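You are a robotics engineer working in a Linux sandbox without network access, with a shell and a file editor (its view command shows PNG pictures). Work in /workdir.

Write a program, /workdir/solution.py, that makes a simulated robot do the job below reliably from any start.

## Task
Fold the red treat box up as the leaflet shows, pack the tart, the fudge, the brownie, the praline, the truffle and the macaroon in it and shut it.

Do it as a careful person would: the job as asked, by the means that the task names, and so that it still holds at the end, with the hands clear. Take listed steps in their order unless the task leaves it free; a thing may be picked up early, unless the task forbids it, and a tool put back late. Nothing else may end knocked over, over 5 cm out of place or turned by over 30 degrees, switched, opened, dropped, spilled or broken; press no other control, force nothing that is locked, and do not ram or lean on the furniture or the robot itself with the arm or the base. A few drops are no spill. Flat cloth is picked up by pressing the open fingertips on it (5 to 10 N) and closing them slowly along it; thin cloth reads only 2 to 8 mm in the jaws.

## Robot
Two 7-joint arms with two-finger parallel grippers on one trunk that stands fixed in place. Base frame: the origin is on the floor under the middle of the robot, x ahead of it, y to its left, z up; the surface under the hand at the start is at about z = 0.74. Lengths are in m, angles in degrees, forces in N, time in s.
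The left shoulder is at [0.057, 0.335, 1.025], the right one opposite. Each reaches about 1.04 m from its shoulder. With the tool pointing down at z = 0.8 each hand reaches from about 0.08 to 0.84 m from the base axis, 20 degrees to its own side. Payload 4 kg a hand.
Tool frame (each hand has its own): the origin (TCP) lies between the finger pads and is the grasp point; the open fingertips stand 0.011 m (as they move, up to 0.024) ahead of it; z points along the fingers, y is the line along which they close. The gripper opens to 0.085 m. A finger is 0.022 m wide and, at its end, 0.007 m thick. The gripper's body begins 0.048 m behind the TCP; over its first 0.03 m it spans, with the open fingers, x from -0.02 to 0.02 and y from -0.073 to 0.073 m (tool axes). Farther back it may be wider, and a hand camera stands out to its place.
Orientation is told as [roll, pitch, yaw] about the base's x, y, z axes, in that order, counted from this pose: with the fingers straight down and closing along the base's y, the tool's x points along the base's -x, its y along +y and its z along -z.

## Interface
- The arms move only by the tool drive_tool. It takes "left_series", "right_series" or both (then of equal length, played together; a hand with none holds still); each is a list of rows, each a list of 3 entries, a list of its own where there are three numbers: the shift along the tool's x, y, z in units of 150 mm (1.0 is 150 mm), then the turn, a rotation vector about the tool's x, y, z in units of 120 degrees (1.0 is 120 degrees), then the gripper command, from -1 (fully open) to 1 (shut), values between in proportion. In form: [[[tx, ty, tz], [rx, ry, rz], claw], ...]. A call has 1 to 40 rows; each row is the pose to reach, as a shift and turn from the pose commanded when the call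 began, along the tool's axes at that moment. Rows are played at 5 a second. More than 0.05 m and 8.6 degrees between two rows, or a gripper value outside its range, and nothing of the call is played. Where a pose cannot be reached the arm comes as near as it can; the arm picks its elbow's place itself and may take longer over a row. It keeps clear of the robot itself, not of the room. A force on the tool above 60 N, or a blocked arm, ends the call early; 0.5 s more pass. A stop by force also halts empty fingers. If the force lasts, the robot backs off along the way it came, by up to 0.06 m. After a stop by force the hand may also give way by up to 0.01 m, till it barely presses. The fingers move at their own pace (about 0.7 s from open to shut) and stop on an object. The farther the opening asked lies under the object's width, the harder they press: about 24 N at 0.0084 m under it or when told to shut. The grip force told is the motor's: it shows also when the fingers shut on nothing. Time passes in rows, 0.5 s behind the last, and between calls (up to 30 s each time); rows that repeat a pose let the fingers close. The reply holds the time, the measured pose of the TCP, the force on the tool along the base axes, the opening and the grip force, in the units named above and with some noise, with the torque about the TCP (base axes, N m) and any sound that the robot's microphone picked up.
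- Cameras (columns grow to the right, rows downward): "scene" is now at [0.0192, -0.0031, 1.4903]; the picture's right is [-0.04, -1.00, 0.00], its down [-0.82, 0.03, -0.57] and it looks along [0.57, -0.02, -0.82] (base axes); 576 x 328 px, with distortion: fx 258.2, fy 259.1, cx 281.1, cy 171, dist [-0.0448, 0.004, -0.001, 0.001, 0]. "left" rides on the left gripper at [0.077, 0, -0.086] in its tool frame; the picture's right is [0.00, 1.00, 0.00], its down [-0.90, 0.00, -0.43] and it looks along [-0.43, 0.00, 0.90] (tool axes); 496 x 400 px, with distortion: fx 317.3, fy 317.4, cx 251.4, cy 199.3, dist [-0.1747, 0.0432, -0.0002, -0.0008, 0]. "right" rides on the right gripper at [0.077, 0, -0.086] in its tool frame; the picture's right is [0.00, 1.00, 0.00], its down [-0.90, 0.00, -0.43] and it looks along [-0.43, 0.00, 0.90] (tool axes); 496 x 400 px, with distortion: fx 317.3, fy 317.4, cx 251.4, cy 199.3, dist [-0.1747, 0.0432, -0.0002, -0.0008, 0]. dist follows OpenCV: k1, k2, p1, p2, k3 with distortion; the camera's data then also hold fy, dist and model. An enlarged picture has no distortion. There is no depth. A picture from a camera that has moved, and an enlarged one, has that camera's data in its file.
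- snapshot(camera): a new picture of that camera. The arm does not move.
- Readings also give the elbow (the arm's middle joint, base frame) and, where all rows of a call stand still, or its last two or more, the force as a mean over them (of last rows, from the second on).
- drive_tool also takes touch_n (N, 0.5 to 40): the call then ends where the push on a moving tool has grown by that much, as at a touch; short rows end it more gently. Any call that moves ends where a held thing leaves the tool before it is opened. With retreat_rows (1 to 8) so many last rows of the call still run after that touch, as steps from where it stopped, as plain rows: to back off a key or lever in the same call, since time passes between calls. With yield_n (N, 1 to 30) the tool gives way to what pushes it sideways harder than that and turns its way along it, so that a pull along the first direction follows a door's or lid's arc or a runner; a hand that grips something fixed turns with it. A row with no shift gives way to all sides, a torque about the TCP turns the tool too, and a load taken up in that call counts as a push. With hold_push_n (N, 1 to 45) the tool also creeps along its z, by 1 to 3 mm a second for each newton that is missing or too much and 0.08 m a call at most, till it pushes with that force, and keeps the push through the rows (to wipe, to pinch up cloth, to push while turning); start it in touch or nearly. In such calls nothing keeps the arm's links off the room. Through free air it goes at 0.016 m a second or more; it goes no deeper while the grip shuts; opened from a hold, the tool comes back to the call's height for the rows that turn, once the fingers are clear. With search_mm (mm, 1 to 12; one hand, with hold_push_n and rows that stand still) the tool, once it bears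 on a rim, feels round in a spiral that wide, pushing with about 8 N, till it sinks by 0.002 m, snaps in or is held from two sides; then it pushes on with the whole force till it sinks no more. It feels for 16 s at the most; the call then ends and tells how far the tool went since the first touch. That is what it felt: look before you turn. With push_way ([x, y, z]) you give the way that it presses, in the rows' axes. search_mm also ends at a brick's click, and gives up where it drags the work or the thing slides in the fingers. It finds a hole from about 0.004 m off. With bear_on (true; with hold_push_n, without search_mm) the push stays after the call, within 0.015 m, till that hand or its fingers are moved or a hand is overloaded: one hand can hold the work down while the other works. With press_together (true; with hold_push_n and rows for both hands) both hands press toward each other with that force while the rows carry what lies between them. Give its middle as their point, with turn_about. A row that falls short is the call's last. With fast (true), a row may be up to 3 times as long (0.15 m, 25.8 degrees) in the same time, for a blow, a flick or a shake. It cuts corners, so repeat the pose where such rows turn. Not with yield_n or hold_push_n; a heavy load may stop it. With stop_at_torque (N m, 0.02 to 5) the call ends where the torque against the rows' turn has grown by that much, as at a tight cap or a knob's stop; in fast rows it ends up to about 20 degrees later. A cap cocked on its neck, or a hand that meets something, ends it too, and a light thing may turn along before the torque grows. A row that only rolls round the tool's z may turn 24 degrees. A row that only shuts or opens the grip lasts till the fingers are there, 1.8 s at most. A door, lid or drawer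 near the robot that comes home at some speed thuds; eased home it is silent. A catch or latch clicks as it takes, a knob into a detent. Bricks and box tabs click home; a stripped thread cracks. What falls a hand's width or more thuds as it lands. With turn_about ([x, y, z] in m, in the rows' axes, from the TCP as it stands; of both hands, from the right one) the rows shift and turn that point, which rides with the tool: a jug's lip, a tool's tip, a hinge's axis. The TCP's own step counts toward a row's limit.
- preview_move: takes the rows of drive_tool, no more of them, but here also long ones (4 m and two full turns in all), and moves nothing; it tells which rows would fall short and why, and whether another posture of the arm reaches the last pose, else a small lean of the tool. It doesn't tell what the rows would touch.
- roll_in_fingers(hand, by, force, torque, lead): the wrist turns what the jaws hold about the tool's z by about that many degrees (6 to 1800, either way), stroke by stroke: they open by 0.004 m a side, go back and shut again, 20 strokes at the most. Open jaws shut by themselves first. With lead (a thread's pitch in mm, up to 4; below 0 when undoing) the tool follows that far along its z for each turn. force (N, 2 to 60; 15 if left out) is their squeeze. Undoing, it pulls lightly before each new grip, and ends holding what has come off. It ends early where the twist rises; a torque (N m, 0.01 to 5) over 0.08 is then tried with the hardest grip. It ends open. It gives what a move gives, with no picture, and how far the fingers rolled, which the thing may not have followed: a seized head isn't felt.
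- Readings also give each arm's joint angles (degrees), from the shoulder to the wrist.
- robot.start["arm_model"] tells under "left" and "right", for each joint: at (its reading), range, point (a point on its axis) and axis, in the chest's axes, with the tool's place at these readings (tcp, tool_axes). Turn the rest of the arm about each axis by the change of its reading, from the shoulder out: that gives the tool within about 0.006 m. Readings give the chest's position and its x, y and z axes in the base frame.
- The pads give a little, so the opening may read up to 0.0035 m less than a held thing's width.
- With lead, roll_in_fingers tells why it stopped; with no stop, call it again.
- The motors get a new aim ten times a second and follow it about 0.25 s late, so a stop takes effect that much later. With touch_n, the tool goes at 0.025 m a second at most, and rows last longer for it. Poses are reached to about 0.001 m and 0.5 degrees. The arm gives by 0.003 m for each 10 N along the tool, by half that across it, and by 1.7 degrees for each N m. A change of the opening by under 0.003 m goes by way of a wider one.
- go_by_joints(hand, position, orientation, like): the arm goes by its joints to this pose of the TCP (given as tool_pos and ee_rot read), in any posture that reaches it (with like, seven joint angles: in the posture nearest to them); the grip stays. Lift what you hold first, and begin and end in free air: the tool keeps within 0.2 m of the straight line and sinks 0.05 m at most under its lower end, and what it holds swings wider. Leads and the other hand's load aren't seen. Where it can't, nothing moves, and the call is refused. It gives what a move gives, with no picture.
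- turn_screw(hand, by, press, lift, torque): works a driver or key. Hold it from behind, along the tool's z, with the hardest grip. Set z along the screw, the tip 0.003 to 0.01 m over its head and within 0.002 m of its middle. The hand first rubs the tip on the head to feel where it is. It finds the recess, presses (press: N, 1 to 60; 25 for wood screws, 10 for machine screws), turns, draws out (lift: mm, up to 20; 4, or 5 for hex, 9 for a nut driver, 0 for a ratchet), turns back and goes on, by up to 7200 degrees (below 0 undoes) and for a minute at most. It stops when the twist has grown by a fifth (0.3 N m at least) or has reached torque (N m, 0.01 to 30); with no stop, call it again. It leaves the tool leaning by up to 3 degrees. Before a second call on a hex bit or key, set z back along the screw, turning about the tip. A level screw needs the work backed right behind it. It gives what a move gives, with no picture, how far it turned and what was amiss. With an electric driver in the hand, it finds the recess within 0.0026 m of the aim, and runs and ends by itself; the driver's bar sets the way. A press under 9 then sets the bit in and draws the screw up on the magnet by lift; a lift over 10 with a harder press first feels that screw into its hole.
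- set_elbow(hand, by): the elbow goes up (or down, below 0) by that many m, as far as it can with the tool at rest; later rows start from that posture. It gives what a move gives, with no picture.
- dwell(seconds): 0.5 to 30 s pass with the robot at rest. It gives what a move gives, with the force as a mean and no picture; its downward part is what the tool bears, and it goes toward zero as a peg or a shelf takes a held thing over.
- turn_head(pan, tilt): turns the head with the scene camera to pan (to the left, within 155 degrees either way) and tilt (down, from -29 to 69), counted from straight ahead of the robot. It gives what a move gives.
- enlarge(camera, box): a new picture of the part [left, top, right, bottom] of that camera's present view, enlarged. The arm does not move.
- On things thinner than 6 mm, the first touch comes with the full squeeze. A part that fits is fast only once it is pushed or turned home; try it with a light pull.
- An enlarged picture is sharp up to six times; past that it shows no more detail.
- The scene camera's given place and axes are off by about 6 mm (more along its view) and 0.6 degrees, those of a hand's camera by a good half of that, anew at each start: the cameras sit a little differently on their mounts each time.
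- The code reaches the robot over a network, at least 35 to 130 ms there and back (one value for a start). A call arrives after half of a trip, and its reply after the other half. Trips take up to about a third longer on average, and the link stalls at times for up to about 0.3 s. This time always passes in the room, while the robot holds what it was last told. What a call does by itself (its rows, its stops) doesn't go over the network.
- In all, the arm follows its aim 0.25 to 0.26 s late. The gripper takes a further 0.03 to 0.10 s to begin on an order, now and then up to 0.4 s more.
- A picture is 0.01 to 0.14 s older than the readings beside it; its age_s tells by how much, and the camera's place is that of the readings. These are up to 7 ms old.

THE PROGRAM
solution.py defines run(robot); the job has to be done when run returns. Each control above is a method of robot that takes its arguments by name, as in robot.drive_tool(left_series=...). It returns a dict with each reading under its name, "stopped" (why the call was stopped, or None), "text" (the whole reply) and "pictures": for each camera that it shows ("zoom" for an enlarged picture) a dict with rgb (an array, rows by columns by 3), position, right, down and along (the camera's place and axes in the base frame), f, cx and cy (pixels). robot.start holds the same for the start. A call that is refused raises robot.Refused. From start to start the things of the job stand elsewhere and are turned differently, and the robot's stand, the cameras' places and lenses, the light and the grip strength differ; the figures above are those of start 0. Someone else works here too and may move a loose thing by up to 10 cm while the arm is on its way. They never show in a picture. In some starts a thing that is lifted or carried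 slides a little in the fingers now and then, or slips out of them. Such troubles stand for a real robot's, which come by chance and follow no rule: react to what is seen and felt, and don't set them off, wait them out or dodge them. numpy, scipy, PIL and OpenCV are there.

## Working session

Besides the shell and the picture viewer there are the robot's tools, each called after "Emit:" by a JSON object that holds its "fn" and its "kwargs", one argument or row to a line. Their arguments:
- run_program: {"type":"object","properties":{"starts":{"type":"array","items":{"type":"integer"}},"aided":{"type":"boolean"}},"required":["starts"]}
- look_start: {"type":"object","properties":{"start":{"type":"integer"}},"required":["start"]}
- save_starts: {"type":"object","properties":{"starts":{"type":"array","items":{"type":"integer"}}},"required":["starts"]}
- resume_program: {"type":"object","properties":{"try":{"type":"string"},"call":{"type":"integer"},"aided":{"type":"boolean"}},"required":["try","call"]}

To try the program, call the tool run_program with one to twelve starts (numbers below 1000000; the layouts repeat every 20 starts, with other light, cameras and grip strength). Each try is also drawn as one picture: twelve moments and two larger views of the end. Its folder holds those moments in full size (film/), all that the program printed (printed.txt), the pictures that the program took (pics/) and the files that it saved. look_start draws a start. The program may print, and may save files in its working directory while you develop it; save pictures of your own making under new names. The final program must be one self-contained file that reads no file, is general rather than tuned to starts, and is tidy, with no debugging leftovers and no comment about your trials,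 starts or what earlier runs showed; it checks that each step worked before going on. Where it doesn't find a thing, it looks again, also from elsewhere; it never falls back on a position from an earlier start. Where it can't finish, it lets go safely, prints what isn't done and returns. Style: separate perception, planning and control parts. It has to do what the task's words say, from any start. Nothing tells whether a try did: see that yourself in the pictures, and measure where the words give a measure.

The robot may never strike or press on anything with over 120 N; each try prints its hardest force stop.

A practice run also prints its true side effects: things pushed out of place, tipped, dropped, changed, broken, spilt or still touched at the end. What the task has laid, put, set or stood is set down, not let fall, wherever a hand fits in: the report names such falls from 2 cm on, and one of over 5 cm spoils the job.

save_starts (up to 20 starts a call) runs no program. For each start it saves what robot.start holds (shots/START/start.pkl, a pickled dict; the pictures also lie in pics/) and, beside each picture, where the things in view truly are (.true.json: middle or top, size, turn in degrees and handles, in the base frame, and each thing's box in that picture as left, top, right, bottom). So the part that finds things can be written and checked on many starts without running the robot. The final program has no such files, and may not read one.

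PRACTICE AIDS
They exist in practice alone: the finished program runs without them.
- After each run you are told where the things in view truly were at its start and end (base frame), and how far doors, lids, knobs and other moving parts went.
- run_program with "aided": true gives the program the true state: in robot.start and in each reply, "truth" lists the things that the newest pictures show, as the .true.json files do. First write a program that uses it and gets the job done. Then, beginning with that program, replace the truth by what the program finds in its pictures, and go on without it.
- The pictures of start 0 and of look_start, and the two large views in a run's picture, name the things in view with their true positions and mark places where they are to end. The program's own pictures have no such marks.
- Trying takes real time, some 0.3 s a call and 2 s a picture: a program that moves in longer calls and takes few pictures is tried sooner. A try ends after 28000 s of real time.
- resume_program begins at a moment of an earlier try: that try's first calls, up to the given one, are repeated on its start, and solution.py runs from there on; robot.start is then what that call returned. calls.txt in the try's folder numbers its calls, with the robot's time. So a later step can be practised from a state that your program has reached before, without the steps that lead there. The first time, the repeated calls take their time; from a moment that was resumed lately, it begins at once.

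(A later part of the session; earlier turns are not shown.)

View /workdir/my/m1.png

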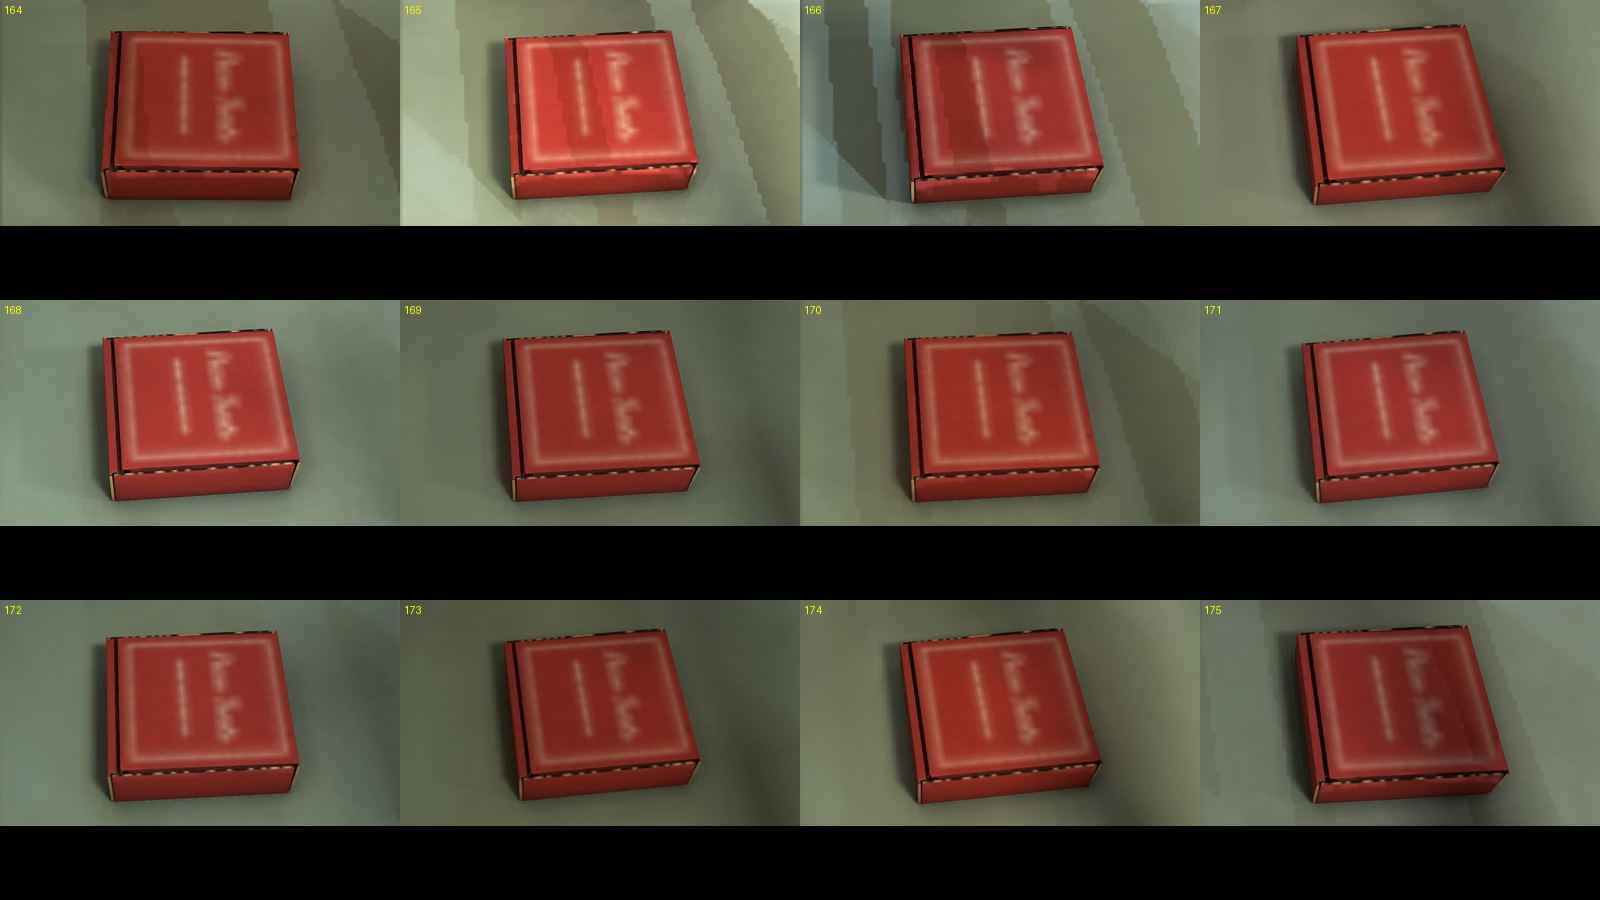

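```bash
cd /workdir; cat runs/09[01]_start*/calls.txt | sed -E 's/^[0-9]+ [0-9.]+ s //' | cut -c1-110 | sed -E 's/[0-9]+(\.[0-9]+)?/N/g' | sort | uniq -c | sort -rn | head -30; echo; diff <(awk '{print $4}' runs/090_start152/calls.txt) <(awk '{print $4}' runs/091_start172/calls.txt) | head -60; ls runs/091_start172/film runs/091_start172/pics | head -120 | tr '\n' ' '
```

```text
   5986 drive_tool
   1196 enlarge
   1099 snapshot
    227 dwell
     72 go_by_joints
     25 set_elbow
     24 turn_head

24a25,26
> snapshot
> drive_tool
41a44,50
> drive_tool
> drive_tool
> drive_tool
> drive_tool
> snapshot
> enlarge
> drive_tool
76a86
> drive_tool
91a102,103
> drive_tool
> drive_tool
110a123,125
> enlarge
> snapshot
> drive_tool
129a145
> drive_tool
149d164
< drive_tool
170d184
< drive_tool
173a188
> drive_tool
188d202
< drive_tool
243d256
< drive_tool
282a296
> drive_tool
runs/091_start172/film: 00_0s.png 01_22s.png 02_59s.png 03_78s.png 04_119s.png 05_148s.png 06_209s.png 07_260s.png 08_358s.png 09_438s.png 10_576s.png 11_610s.png  runs/091_start172/pics: 000_left.json 000_left.png 000_right.json 000_right.png 000_scene.json 000_scene.png 006_scene.json 006_scene.png 007_zoom.json 007_zoom.png 008_zoom.json 008_zoom.png 010_left.json 010_left.png 011_right.json 011_right.png 014_left.json 014_left.png 015_right.json 015_right.png 029_left.json 029_left.png 030_zoom.json 030_zoom.png 031_left.json 031_left.png 041_scene.json 041_scene.png 042_zoom.json 042_zoom.png 050_scene.json 050_scene.png 051_zoom.json 051_zoom.png 058_scene.json 058_scene.png 059_zoom.json 059_zoom.png 061_zoom.json 061_zoom.png 062_left.json 062_left.png 064_zoom.json 064_zoom.png 078_zoom.json 078_zoom.png 079_right.json 079_right.png 089_zoom.json 089_zoom.png 090_right.json 090_right.png 104_zoom.json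 104_zoom.png 105_right.json 105_right.png 115_zoom.json 115_zoom.png 117_right.json 117_right.png 125_zoom.json 125_zoom.png 126_right.json 126_right.png 130_zoom.json 130_zoom.png 131_right.json 131_right.png 138_zoom.json 138_zoom.png 139_right.json 139_right.png 141_zoom.json 141_zoom.png 147_zoom.json 147_zoom.png 148_left.json 148_left.png 151_zoom.json 151_zoom.png 152_left.json 152_left.png 156_zoom.json 156_zoom.png 157_left.json 157_left.png 160_zoom.json 160_zoom.png 161_left.json 161_left.png 173_zoom.json 173_zoom.png 174_left.json 174_left.png 194_zoom.json 194_zoom.png 201_zoom.json 201_zoom.png 202_left.json 202_left.png 204_zoom.json 204_zoom.png 216_zoom.json 216_zoom.png 217_right.json 
```

```bash
cd /workdir; sed -n 1830,2026p solution.py
```

```text
        hands = self.hands
        down = gripping(place, pitch, hands.aim[hand].opening)
        hands.touch(hand, down.tip - UP * 0.004 - hands.aim[hand].tip)
        return hands.aim[hand].tip[2] < down.tip[2] + highest or self.has_lost(hand)

    def carry(self, transfer, start):
        """Bring the held treat from a place to over its slot; tell whether it has come along."""
        hands, hand = self.hands, transfer.hand
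        way = transfer.carrying(self.frame, start, hands.aim[hand].opening)
        while way and self.move(hand, *[pose.opened(hands.aim[hand].opening) for pose in way]):
            if self.has_lost(hand):
                return False
            way = way[1 + np.argmin([norm(pose.tip - hands.aim[hand].tip) for pose in way]):]
        return True

    def carry_in(self, transfer):
        """Bring the held treat down in its slot, unless it slips away; where something is in the way, seek other room."""
        hand, start, taken = transfer.hand, transfer.grasp, []
        for highest in (0.012, 0.012, 0.012, 0.048 - transfer.treat.height):
            if not self.carry(transfer, start):
                return
            before = self.frame
            self.survey()
            if norm(self.frame.origin - before.origin) < 0.005:
                if self.set_down(hand, transfer.slot, transfer.last_pitch, highest):
                    return
                taken.append(transfer.slot)
            self.move(hand, self.raised(self.hands.aim[hand]))
            start, (_, transfer.slot) = transfer.slot, transfer.find_slot(self.frame, [*self.packed().values(), *taken])
        raise Failure("there is no room in the box")

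    def put(self, transfer):
        """Set the held treat down in its slot or, failing that, back where it was."""
        hands, hand, name = self.hands, transfer.hand, transfer.name
        self.treats[name] = None
        self.placed.discard(name)
        try:
            self.carry_in(transfer)
        except Failure:
            self.travel(hand, self.raised(gripping(transfer.grasp, transfer.pitch, hands.aim[hand].opening)))
            self.set_down(hand, transfer.grasp, transfer.pitch)
            raise
        pose = hands.aim[hand]
        self.released[name] = Piece(transfer.treat, [*pose.tip[:2], transfer.slot.origin[2]], transfer.slot.yaw)
        if hands.holds(hand):
            self.treats[name] = self.released[name]
            self.placed.add(name)
        else:
            self.fallen.add(name)
        self.move(hand, *[pose.opened(max(transfer.span, hands.width(hand)) + LEAVING_PLAY)] * 3)

    def check_in_box(self, view, name):
        if not self.note_treats(view, self.frame.origin, 0.17, name):
            self.treats[name] = None

    def set_upright(self, hand, name):
        """Turn a treat that has rolled over back towards upright, where there is room; tell whether that was tried."""
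        if self.treats[name].top[2] > cosd(30) or self.rightings >= MOST_RIGHTINGS:
            return False
        righting = self.plan_transfer(hand, name, Righting)
        if righting.cost > 60:
            return False
        self.rightings += 1
        try:
            if self.pick(righting):
                self.put(righting)
        except Failure:
            self.withdraw()
        return True

    def draw_free(self, transfer):
        """Draw a treat that the jaws cannot get round squarely out onto open table; tell whether that was tried."""
        hands, hand, piece = self.hands, transfer.hand, self.treats[transfer.name]
        if piece.treat.is_round or self.box.encloses(piece.origin) or not is_hemmed_in(transfer, self.frame):
            return False
        freeing = self.plan_transfer(hand, transfer.name, Freeing)
        if freeing.gap < min(transfer.gap, 0.002):
            return False
        if self.pick(freeing):
            self.move(hand, hands.aim[hand].moved(freeing.slot.origin - freeing.grasp.origin + UP * 0.002), step=0.012)
            pose = hands.aim[hand]
            self.treats[transfer.name] = Piece(piece.treat, [*pose.tip[:2], piece.origin[2]], piece.yaw)
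            self.move(hand, *[pose.opened(freeing.span + TAKING_PLAY)] * 3)
        return True

    def fetch(self, transfer):
        """One try at bringing a treat to its slot."""
        if self.approach(transfer) and not self.set_upright(transfer.hand, transfer.name):
            transfer = self.plan_transfer(transfer.hand, transfer.name)
            if self.is_settled(transfer) or self.draw_free(transfer):
                return
            if transfer.gap > WALL_IN_JAWS and self.pick(transfer):
                self.put(transfer)
                self.check_in_box(self.look_from(transfer.hand, self.frame.origin, 0.135), transfer.name)

    def pack_treat(self, name):
        for _ in range(8 + MOST_RIGHTINGS):
            if not self.treats[name] and not self.search_for(name):
                if name in self.released and self.box.encloses(self.released[name].origin):
                    print("The %s left the hand within the box, but is not made out there or anywhere else." % name)
                    self.treats[name] = self.released[name]
                return
            transfer = self.plan_transfer("left", name)
            if self.is_settled(transfer):
                return
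            other = self.plan_transfer("right", name) if transfer.cost > 30 else transfer
            if other.cost < transfer.cost / 2 - 5:
                self.travel("left", self.rest_pose("left"))
                self.fetch(other)
                self.travel("right", self.rest_pose("right"))
            else:
                self.fetch(transfer)

    def pack(self):
        for name in TREATS:
            self.pack_treat(name)
        self.survey()
        view = self.look_from("left", self.frame.origin, 0.135)
        for name in self.packed():
            self.check_in_box(view, name)
        for name in TREATS:
            if name not in self.packed():
                self.pack_treat(name)
        if len(self.packed()) < len(TREATS):
            raise Failure("not in the box: " + ", ".join(name for name in TREATS if name not in self.packed()))
        self.move("left", self.hands.aim["left"].opened(0.0))

    # ---------------------------------------------------------------- shutting

    def swing_lid_over(self):
        """Swing the lid till its wings are in. The finger must not rub upward on it: that tips the box."""
        self.get_behind_lid(0.06)
        if self.box.angles["lid"] < 13:
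            up, over = over_with_straight_lid(self.frame)
        else:
            self.push_back_wall()
            up, over = over_with_bent_lid(self.frame, self.box.angles["lid"])
        self.move("right", *up)
        if self.move("right", *over, touch_n=16.0):
            raise Failure("the lid catches on something")

    def bring_lid_in(self):
        """The right hand turns the lid; the left one keeps the box from sliding and tucks the flap in."""
        frame = self.frame

        def left(y, z, lean):
            return frame.pose([0, y, z], lean=(0, lean))

        self.travel("left", left(0.125, 0.075, 30))
        self.move("left", left(0.114, 0.04, 30), left(0.1055, 0.04, 30))
        self.swing_lid_over()
        self.move("left", left(0.128, 0.045, 25), left(0.1235, 0.066, 25), *[left(y, 0.066, 25) for y in (0.1035, 0.0935, 0.0855, 0.0855)])
        self.move("right", *[on_lid(frame, swing, 0.05) for swing in (164, 164, 168, 168, 172, 172)], slack=0.025)
        self.move("left", left(0.0985, 0.068, 25), left(0.16, 0.08, 25))
        self.move("right", *[on_lid(frame, swing, 0.05) for swing in (176, 179, 182, 182)], slack=0.025)

    def shut_lid(self):
        """Bring the lid home and keep it pressed until its folds have set."""
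        self.survey({"back wall": (10, 95), "lid": (-25, 95)} if self.box.angles["lid"] < 70 else None)
        if self.box.angles["lid"] < 70:
            self.bring_lid_in()
        else:
            self.move("right", *self.way_to("right", on_lid(self.frame, 168, 0.12), 0.13), slack=0.025)
        self.move("right", *[self.hands.aim["right"]] * 10, push=-UP * 10, bear_on=True)
        self.hands.call("dwell", seconds=8)
        self.let_go("right")
        self.withdraw()
        self.box = self.box.folded({name: 90.0 for name in with_offspring(["back wall"]) + ["near back ear", "far back ear"]})
        self.hands.call("dwell", seconds=3)
        self.survey()
        self.box = self.box.folded({"back wall": 90.0, "lid": 91.0, "flap": 90.0})
        if red_beyond(self.eyes.zoom_on(self.box), self.box) > SHUT_WITHIN:
            raise Failure("the lid does not stay shut")


LID_FOLDS = {"back wall": (0, 95), "lid": (-25, 95), "flap": (50, 110)}
STEPS = [  # what is to be done, how, and the folds (by their names' endings) that a failed try may leave at any angle
    ("find the flat box", Job.find_blank, {}),
    ("draw it into reach", Job.slide_blank, {}),
    ("fold up the sides", Job.fold_sides, {"side": (0, 110), "ear": (-40, 15)}),
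    ("turn the ears in", Job.fold_ears, {"side": (70, 100), "ear": (-40, 130)}),
    ("fold the front wall up and over the ears", Job.fold_front, {"front wall": (0, 95)}),
    ("fold up the lid's wings and flap", Job.fold_wings, {"wing": (0, 110), "flap": (0, 110)}),
    ("raise the back wall", Job.raise_back, LID_FOLDS),
    ("pack the treats", Job.pack, {}),
    ("shut the lid", Job.shut_lid, LID_FOLDS)]


def run(robot):
    job = Job(robot)
    for number, (_, step, folds) in enumerate(STEPS):
        try:
            job.attempt(step, folds)
        except Failure as failure:
            print("Stopped: %s. Not done: %s." % (failure, "; ".join(text for text, _, _ in STEPS[number:])))
            return
    print("The box is folded, packed and shut.")
```

```bash
cd /workdir; sed -n 18,62p runs/091_start172/calls.txt | tr '\n' ';'; echo; echo; sed -n 18,52p runs/090_start152/calls.txt | tr '\n' ';'; echo; grep -n "def slide_blank" -A42 solution.py; grep -n "def pick" -A32 solution.py; grep -n "def approach" -A28 solution.py
```

```text
18 32.0 s drive_tool;19 35.5 s drive_tool;20 36.7 s drive_tool;21 40.1 s drive_tool;22 43.8 s drive_tool;23 43.9 s snapshot;24 44.0 s enlarge;25 44.1 s snapshot;26 48.0 s drive_tool;27 49.4 s drive_tool;28 50.8 s drive_tool;29 54.1 s drive_tool;30 55.5 s drive_tool;31 56.9 s drive_tool;32 59.1 s drive_tool;33 59.1 s snapshot;34 59.4 s enlarge;35 61.5 s drive_tool;36 62.9 s drive_tool;37 65.1 s drive_tool;38 66.5 s drive_tool;39 67.9 s drive_tool;40 69.2 s drive_tool;41 69.3 s snapshot;42 69.5 s enlarge;43 71.3 s drive_tool;44 72.7 s drive_tool;45 74.9 s drive_tool;46 76.3 s drive_tool;47 77.7 s drive_tool;48 77.8 s snapshot;49 78.0 s enlarge;50 80.6 s drive_tool;51 80.6 s enlarge;52 80.7 s snapshot;53 82.5 s drive_tool;54 82.6 s enlarge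;55 84.1 s drive_tool;56 85.5 s drive_tool;57 86.9 s drive_tool;58 87.7 s drive_tool;59 90.7 s drive_tool;60 92.4 s drive_tool;61 93.5 s drive_tool;62 95.3 s drive_tool;

18 32.0 s drive_tool;19 35.6 s drive_tool;20 37.0 s drive_tool;21 38.3 s drive_tool;22 40.4 s drive_tool;23 40.5 s snapshot;24 40.7 s enlarge;25 42.7 s drive_tool;26 44.0 s drive_tool;27 45.4 s drive_tool;28 47.6 s drive_tool;29 48.9 s drive_tool;30 50.3 s drive_tool;31 50.3 s snapshot;32 50.5 s enlarge;33 53.1 s drive_tool;34 54.4 s drive_tool;35 55.8 s drive_tool;36 58.0 s drive_tool;37 59.3 s drive_tool;38 60.8 s drive_tool;39 60.9 s snapshot;40 61.1 s enlarge;41 62.9 s drive_tool;42 62.9 s enlarge;43 63.0 s snapshot;44 64.6 s drive_tool;45 64.6 s enlarge;46 66.1 s drive_tool;47 67.5 s drive_tool;48 68.9 s drive_tool;49 69.6 s drive_tool;50 72.6 s drive_tool;51 74.2 s drive_tool;52 75.4 s drive_tool;
1465:    def slide_blank(self):
1466-        """Draw the blank with two fingertips to where there is room to fold it."""
1467-        for _ in range(5):
1468-            goal = choose_work_place(self.table, self.frame)
1469-            if goal is None:
1470-                return
1471-            self.drag(goal)
1472-            self.box = self.eyes.locate(self.box, list(PANELS), 0.2)
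1473-        if norm(self.frame.origin - goal.origin) > 0.025:
1474-            raise Failure("the blank does not slide")
1475-
1476-    def drag(self, goal):
1477-        hands, frame, path = self.hands, self.frame, drag_path(self.frame, goal)
1478-        backs = np.array([[0, y, 0] for y in (-0.28, -0.25, -0.22, -0.19, -0.12)])
1479-        back = backs[np.argmax(np.append(self.table.support(frame.point(backs))[:-1] > 0.04, True))]
1480-        ways = {}
1481-        for hand, spot, side in (("left", vec(0, 0.18, 0), 1), ("right", back, -1)):
1482-            spots = np.array([step.point(spot) for step in path])
1483-            nearest = np.linalg.norm((spots - SHOULDER[hand])[:, :2], axis=1).min()  # close in, the wrist must stay bent
1484-            lean = lean_in_reach(hand, goal, goal.local(spots), (np.interp(nearest, [0.3, 0.42], [4, -8]), 10 * side))
1485-            spot = spot + UP * (CARD + tip_droop(lean) - 0.001)
1486-            way = [Pose(step.point(spot), goal.tool(180, lean)) for step in path]
1487-            ways[hand] = way + [way[-1].moved(unit(way[-1].tip - way[0].tip + UP * 1e-4) * DRAG_FORCE * GIVE / 2)]
1488-        hands.move(**{hand: self.way_to(hand, way[0], 0.05) for hand, way in ways.items()})
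1489-        hands.press({hand: -UP * DRAG_FORCE for hand in ways}, tolerance=4.0)
1490-        hands.move(**{hand: [pose.at_height(hands.aim[hand].tip[2]) for pose in way[1:]] for hand, way in ways.items()},
1491-                   step=0.02, slack=0.04)
1492-        hands.ease_off(*ways)
1493-        hands.move(**{hand: [hands.aim[hand].moved(UP * 0.015), self.raised(hands.aim[hand], 0.12)] for hand in ways},
1494-                   slack=0.04)
1495-
1496-    # ---------------------------------------------------------------- folding
1497-
1498-    def pry(self, hand, spot, out, yaw, lean, radius, top, push):
1499-        """Raise a flat panel a little by the friction of a fingertip that presses against its edge."""
1500-        hands, inward = self.hands, -self.frame.way(out)
1501-        beside = self.frame.pose(spot + UP * (0.005 + tip_droop(lean)), yaw, lean)
1502-        self.move(hand, *self.way_to(hand, beside.moved(UP * 0.028)))
1503-        if self.move(hand, beside, touch_n=4.0) and hands.aim[hand].tip[2] > beside.tip[2] + 0.006:
1504-            raise Failure("something lies in the finger's way")
1505-        hands.touch(hand, beside.tip - UP * 0.008 - hands.aim[hand].tip)
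1506-        self.move(hand, *[hands.aim[hand].moved(-UP * min(0.0005 * row, 0.0015)) for row in range(1, 7)], push=inward * push)
1507-        start = hands.aim[hand].moved(UP * max(0.0, hands.force(hand)[2]) * GIVE / 2)
1802:    def pick(self, transfer):
1803-        """Close the jaws on a treat just until they feel it; tell whether they hold it."""
1804-        hands, hand, treat = self.hands, transfer.hand, transfer.treat
1805-        around = gripping(transfer.grasp, transfer.pitch, transfer.span + TAKING_PLAY)
1806-        self.move(hand, *self.way_to(hand, around.moved(UP * 0.07)))
1807-        if not hands.touch(hand, around.tip - hands.aim[hand].tip):
1808-            hands.settle(hand, around, tolerance=0.003)
1809-        if norm(hands.aim[hand].tip - around.tip) < 0.004:
1810-            for opening in treat.grips(transfer.span):
1811-                self.move(hand, *[around.opened(opening)] * 4)
1812-                if hands.holds(hand):
1813-                    break
1814-            if hands.holds(hand) and (hands.width(hand) < transfer.span + 0.005 or not treat.is_upright):
1815-                return True
1816-            self.move(hand, around, around)
1817-        self.foiled[hand].append(transfer.grasp)
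1818-        self.move(hand, self.raised(hands.aim[hand]))
1819-        return False
1820-
1821-    def has_lost(self, hand):
1822-        """Whether the treat is gone from the jaws; a soft one may be felt only once they close a little more."""
1823-        pose = self.hands.aim[hand]
1824-        if not self.hands.holds(hand):
1825-            self.move(hand, *[pose.opened(pose.opening - SMALLEST_CLOSING)] * 3)
1826-        return not self.hands.holds(hand)
1827-
1828-    def set_down(self, hand, place, pitch, highest=0.012):
1829-        """Lower the held treat till it meets something; tell whether that is no higher over the place, or it is gone."""
1830-        hands = self.hands
1831-        down = gripping(place, pitch, hands.aim[hand].opening)
1832-        hands.touch(hand, down.tip - UP * 0.004 - hands.aim[hand].tip)
1833-        return hands.aim[hand].tip[2] < down.tip[2] + highest or self.has_lost(hand)
1834-
1791:    def approach(self, transfer):
1792-        """Hover over a treat and look at it from close by; tell whether it is there."""
1793-        hand, name, last = transfer.hand, transfer.name, self.treats[transfer.name].origin
1794-        self.travel(hand, gripping(transfer.grasp, transfer.pitch, MAX_OPENING).at_height(self.frame.origin[2] + OVER_WALLS))
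1795-        self.survey()
1796-        if not (self.note_treats(self.eyes.snap(hand), last, 0.17, name)
1797-                or self.note_treats(self.look_from(hand, last + vec(0.03, 0, 0), 0.18), last, 0.2, name)):
1798-            self.treats[name] = None
1799-            return False
1800-        return norm(self.treats[name].origin - last) < 0.03
1801-
1802-    def pick(self, transfer):
1803-        """Close the jaws on a treat just until they feel it; tell whether they hold it."""
1804-        hands, hand, treat = self.hands, transfer.hand, transfer.treat
1805-        around = gripping(transfer.grasp, transfer.pitch, transfer.span + TAKING_PLAY)
1806-        self.move(hand, *self.way_to(hand, around.moved(UP * 0.07)))
1807-        if not hands.touch(hand, around.tip - hands.aim[hand].tip):
1808-            hands.settle(hand, around, tolerance=0.003)
1809-        if norm(hands.aim[hand].tip - around.tip) < 0.004:
1810-            for opening in treat.grips(transfer.span):
1811-                self.move(hand, *[around.opened(opening)] * 4)
1812-                if hands.holds(hand):
1813-                    break
1814-            if hands.holds(hand) and (hands.width(hand) < transfer.span + 0.005 or not treat.is_upright):
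1815-                return True
1816-            self.move(hand, around, around)
1817-        self.foiled[hand].append(transfer.grasp)
1818-        self.move(hand, self.raised(hands.aim[hand]))
1819-        return False
```

View /workdir/runs/091_start172/film.png

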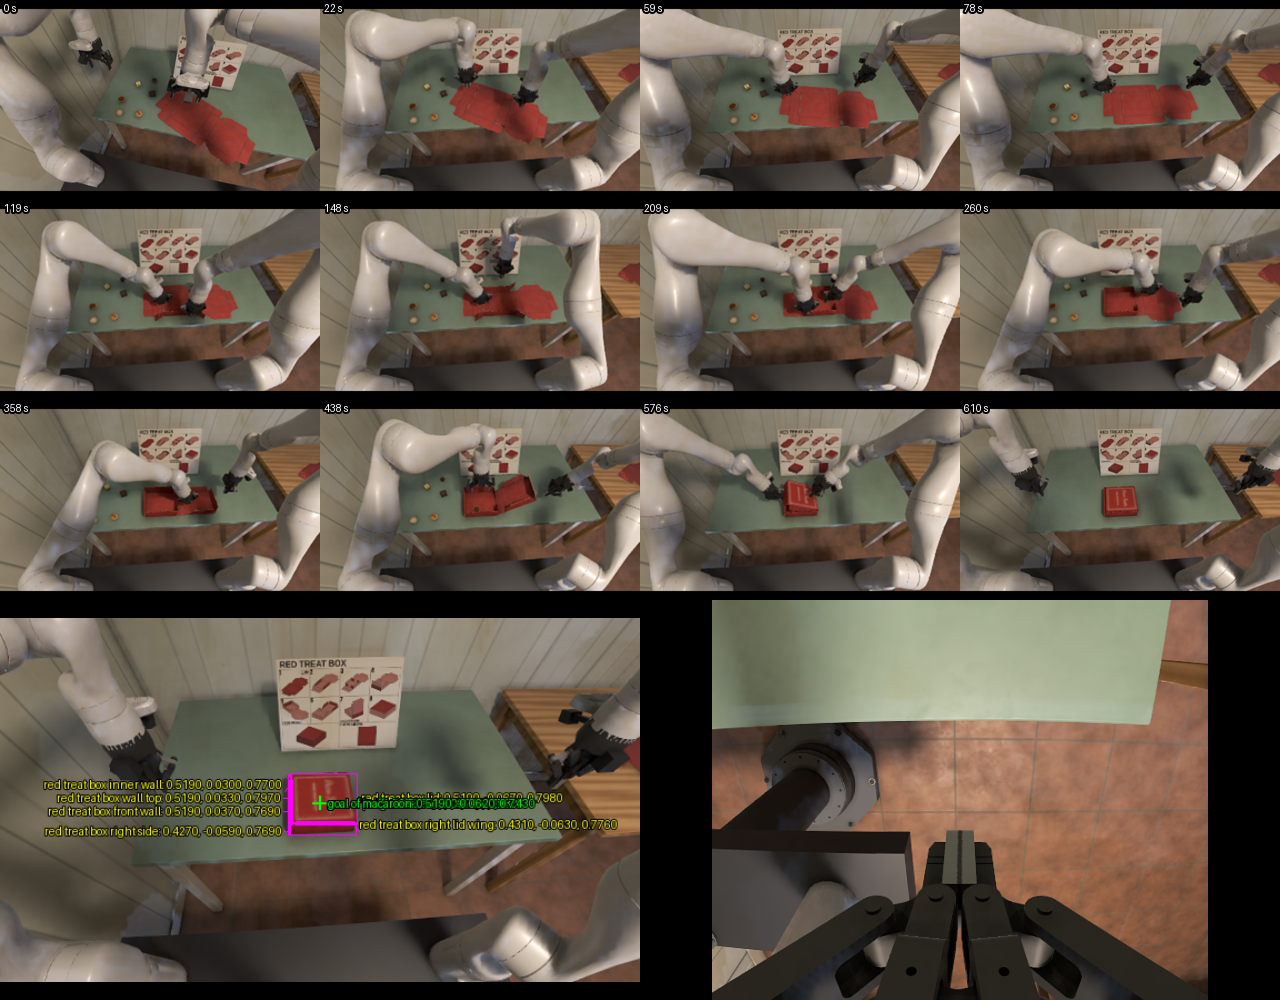

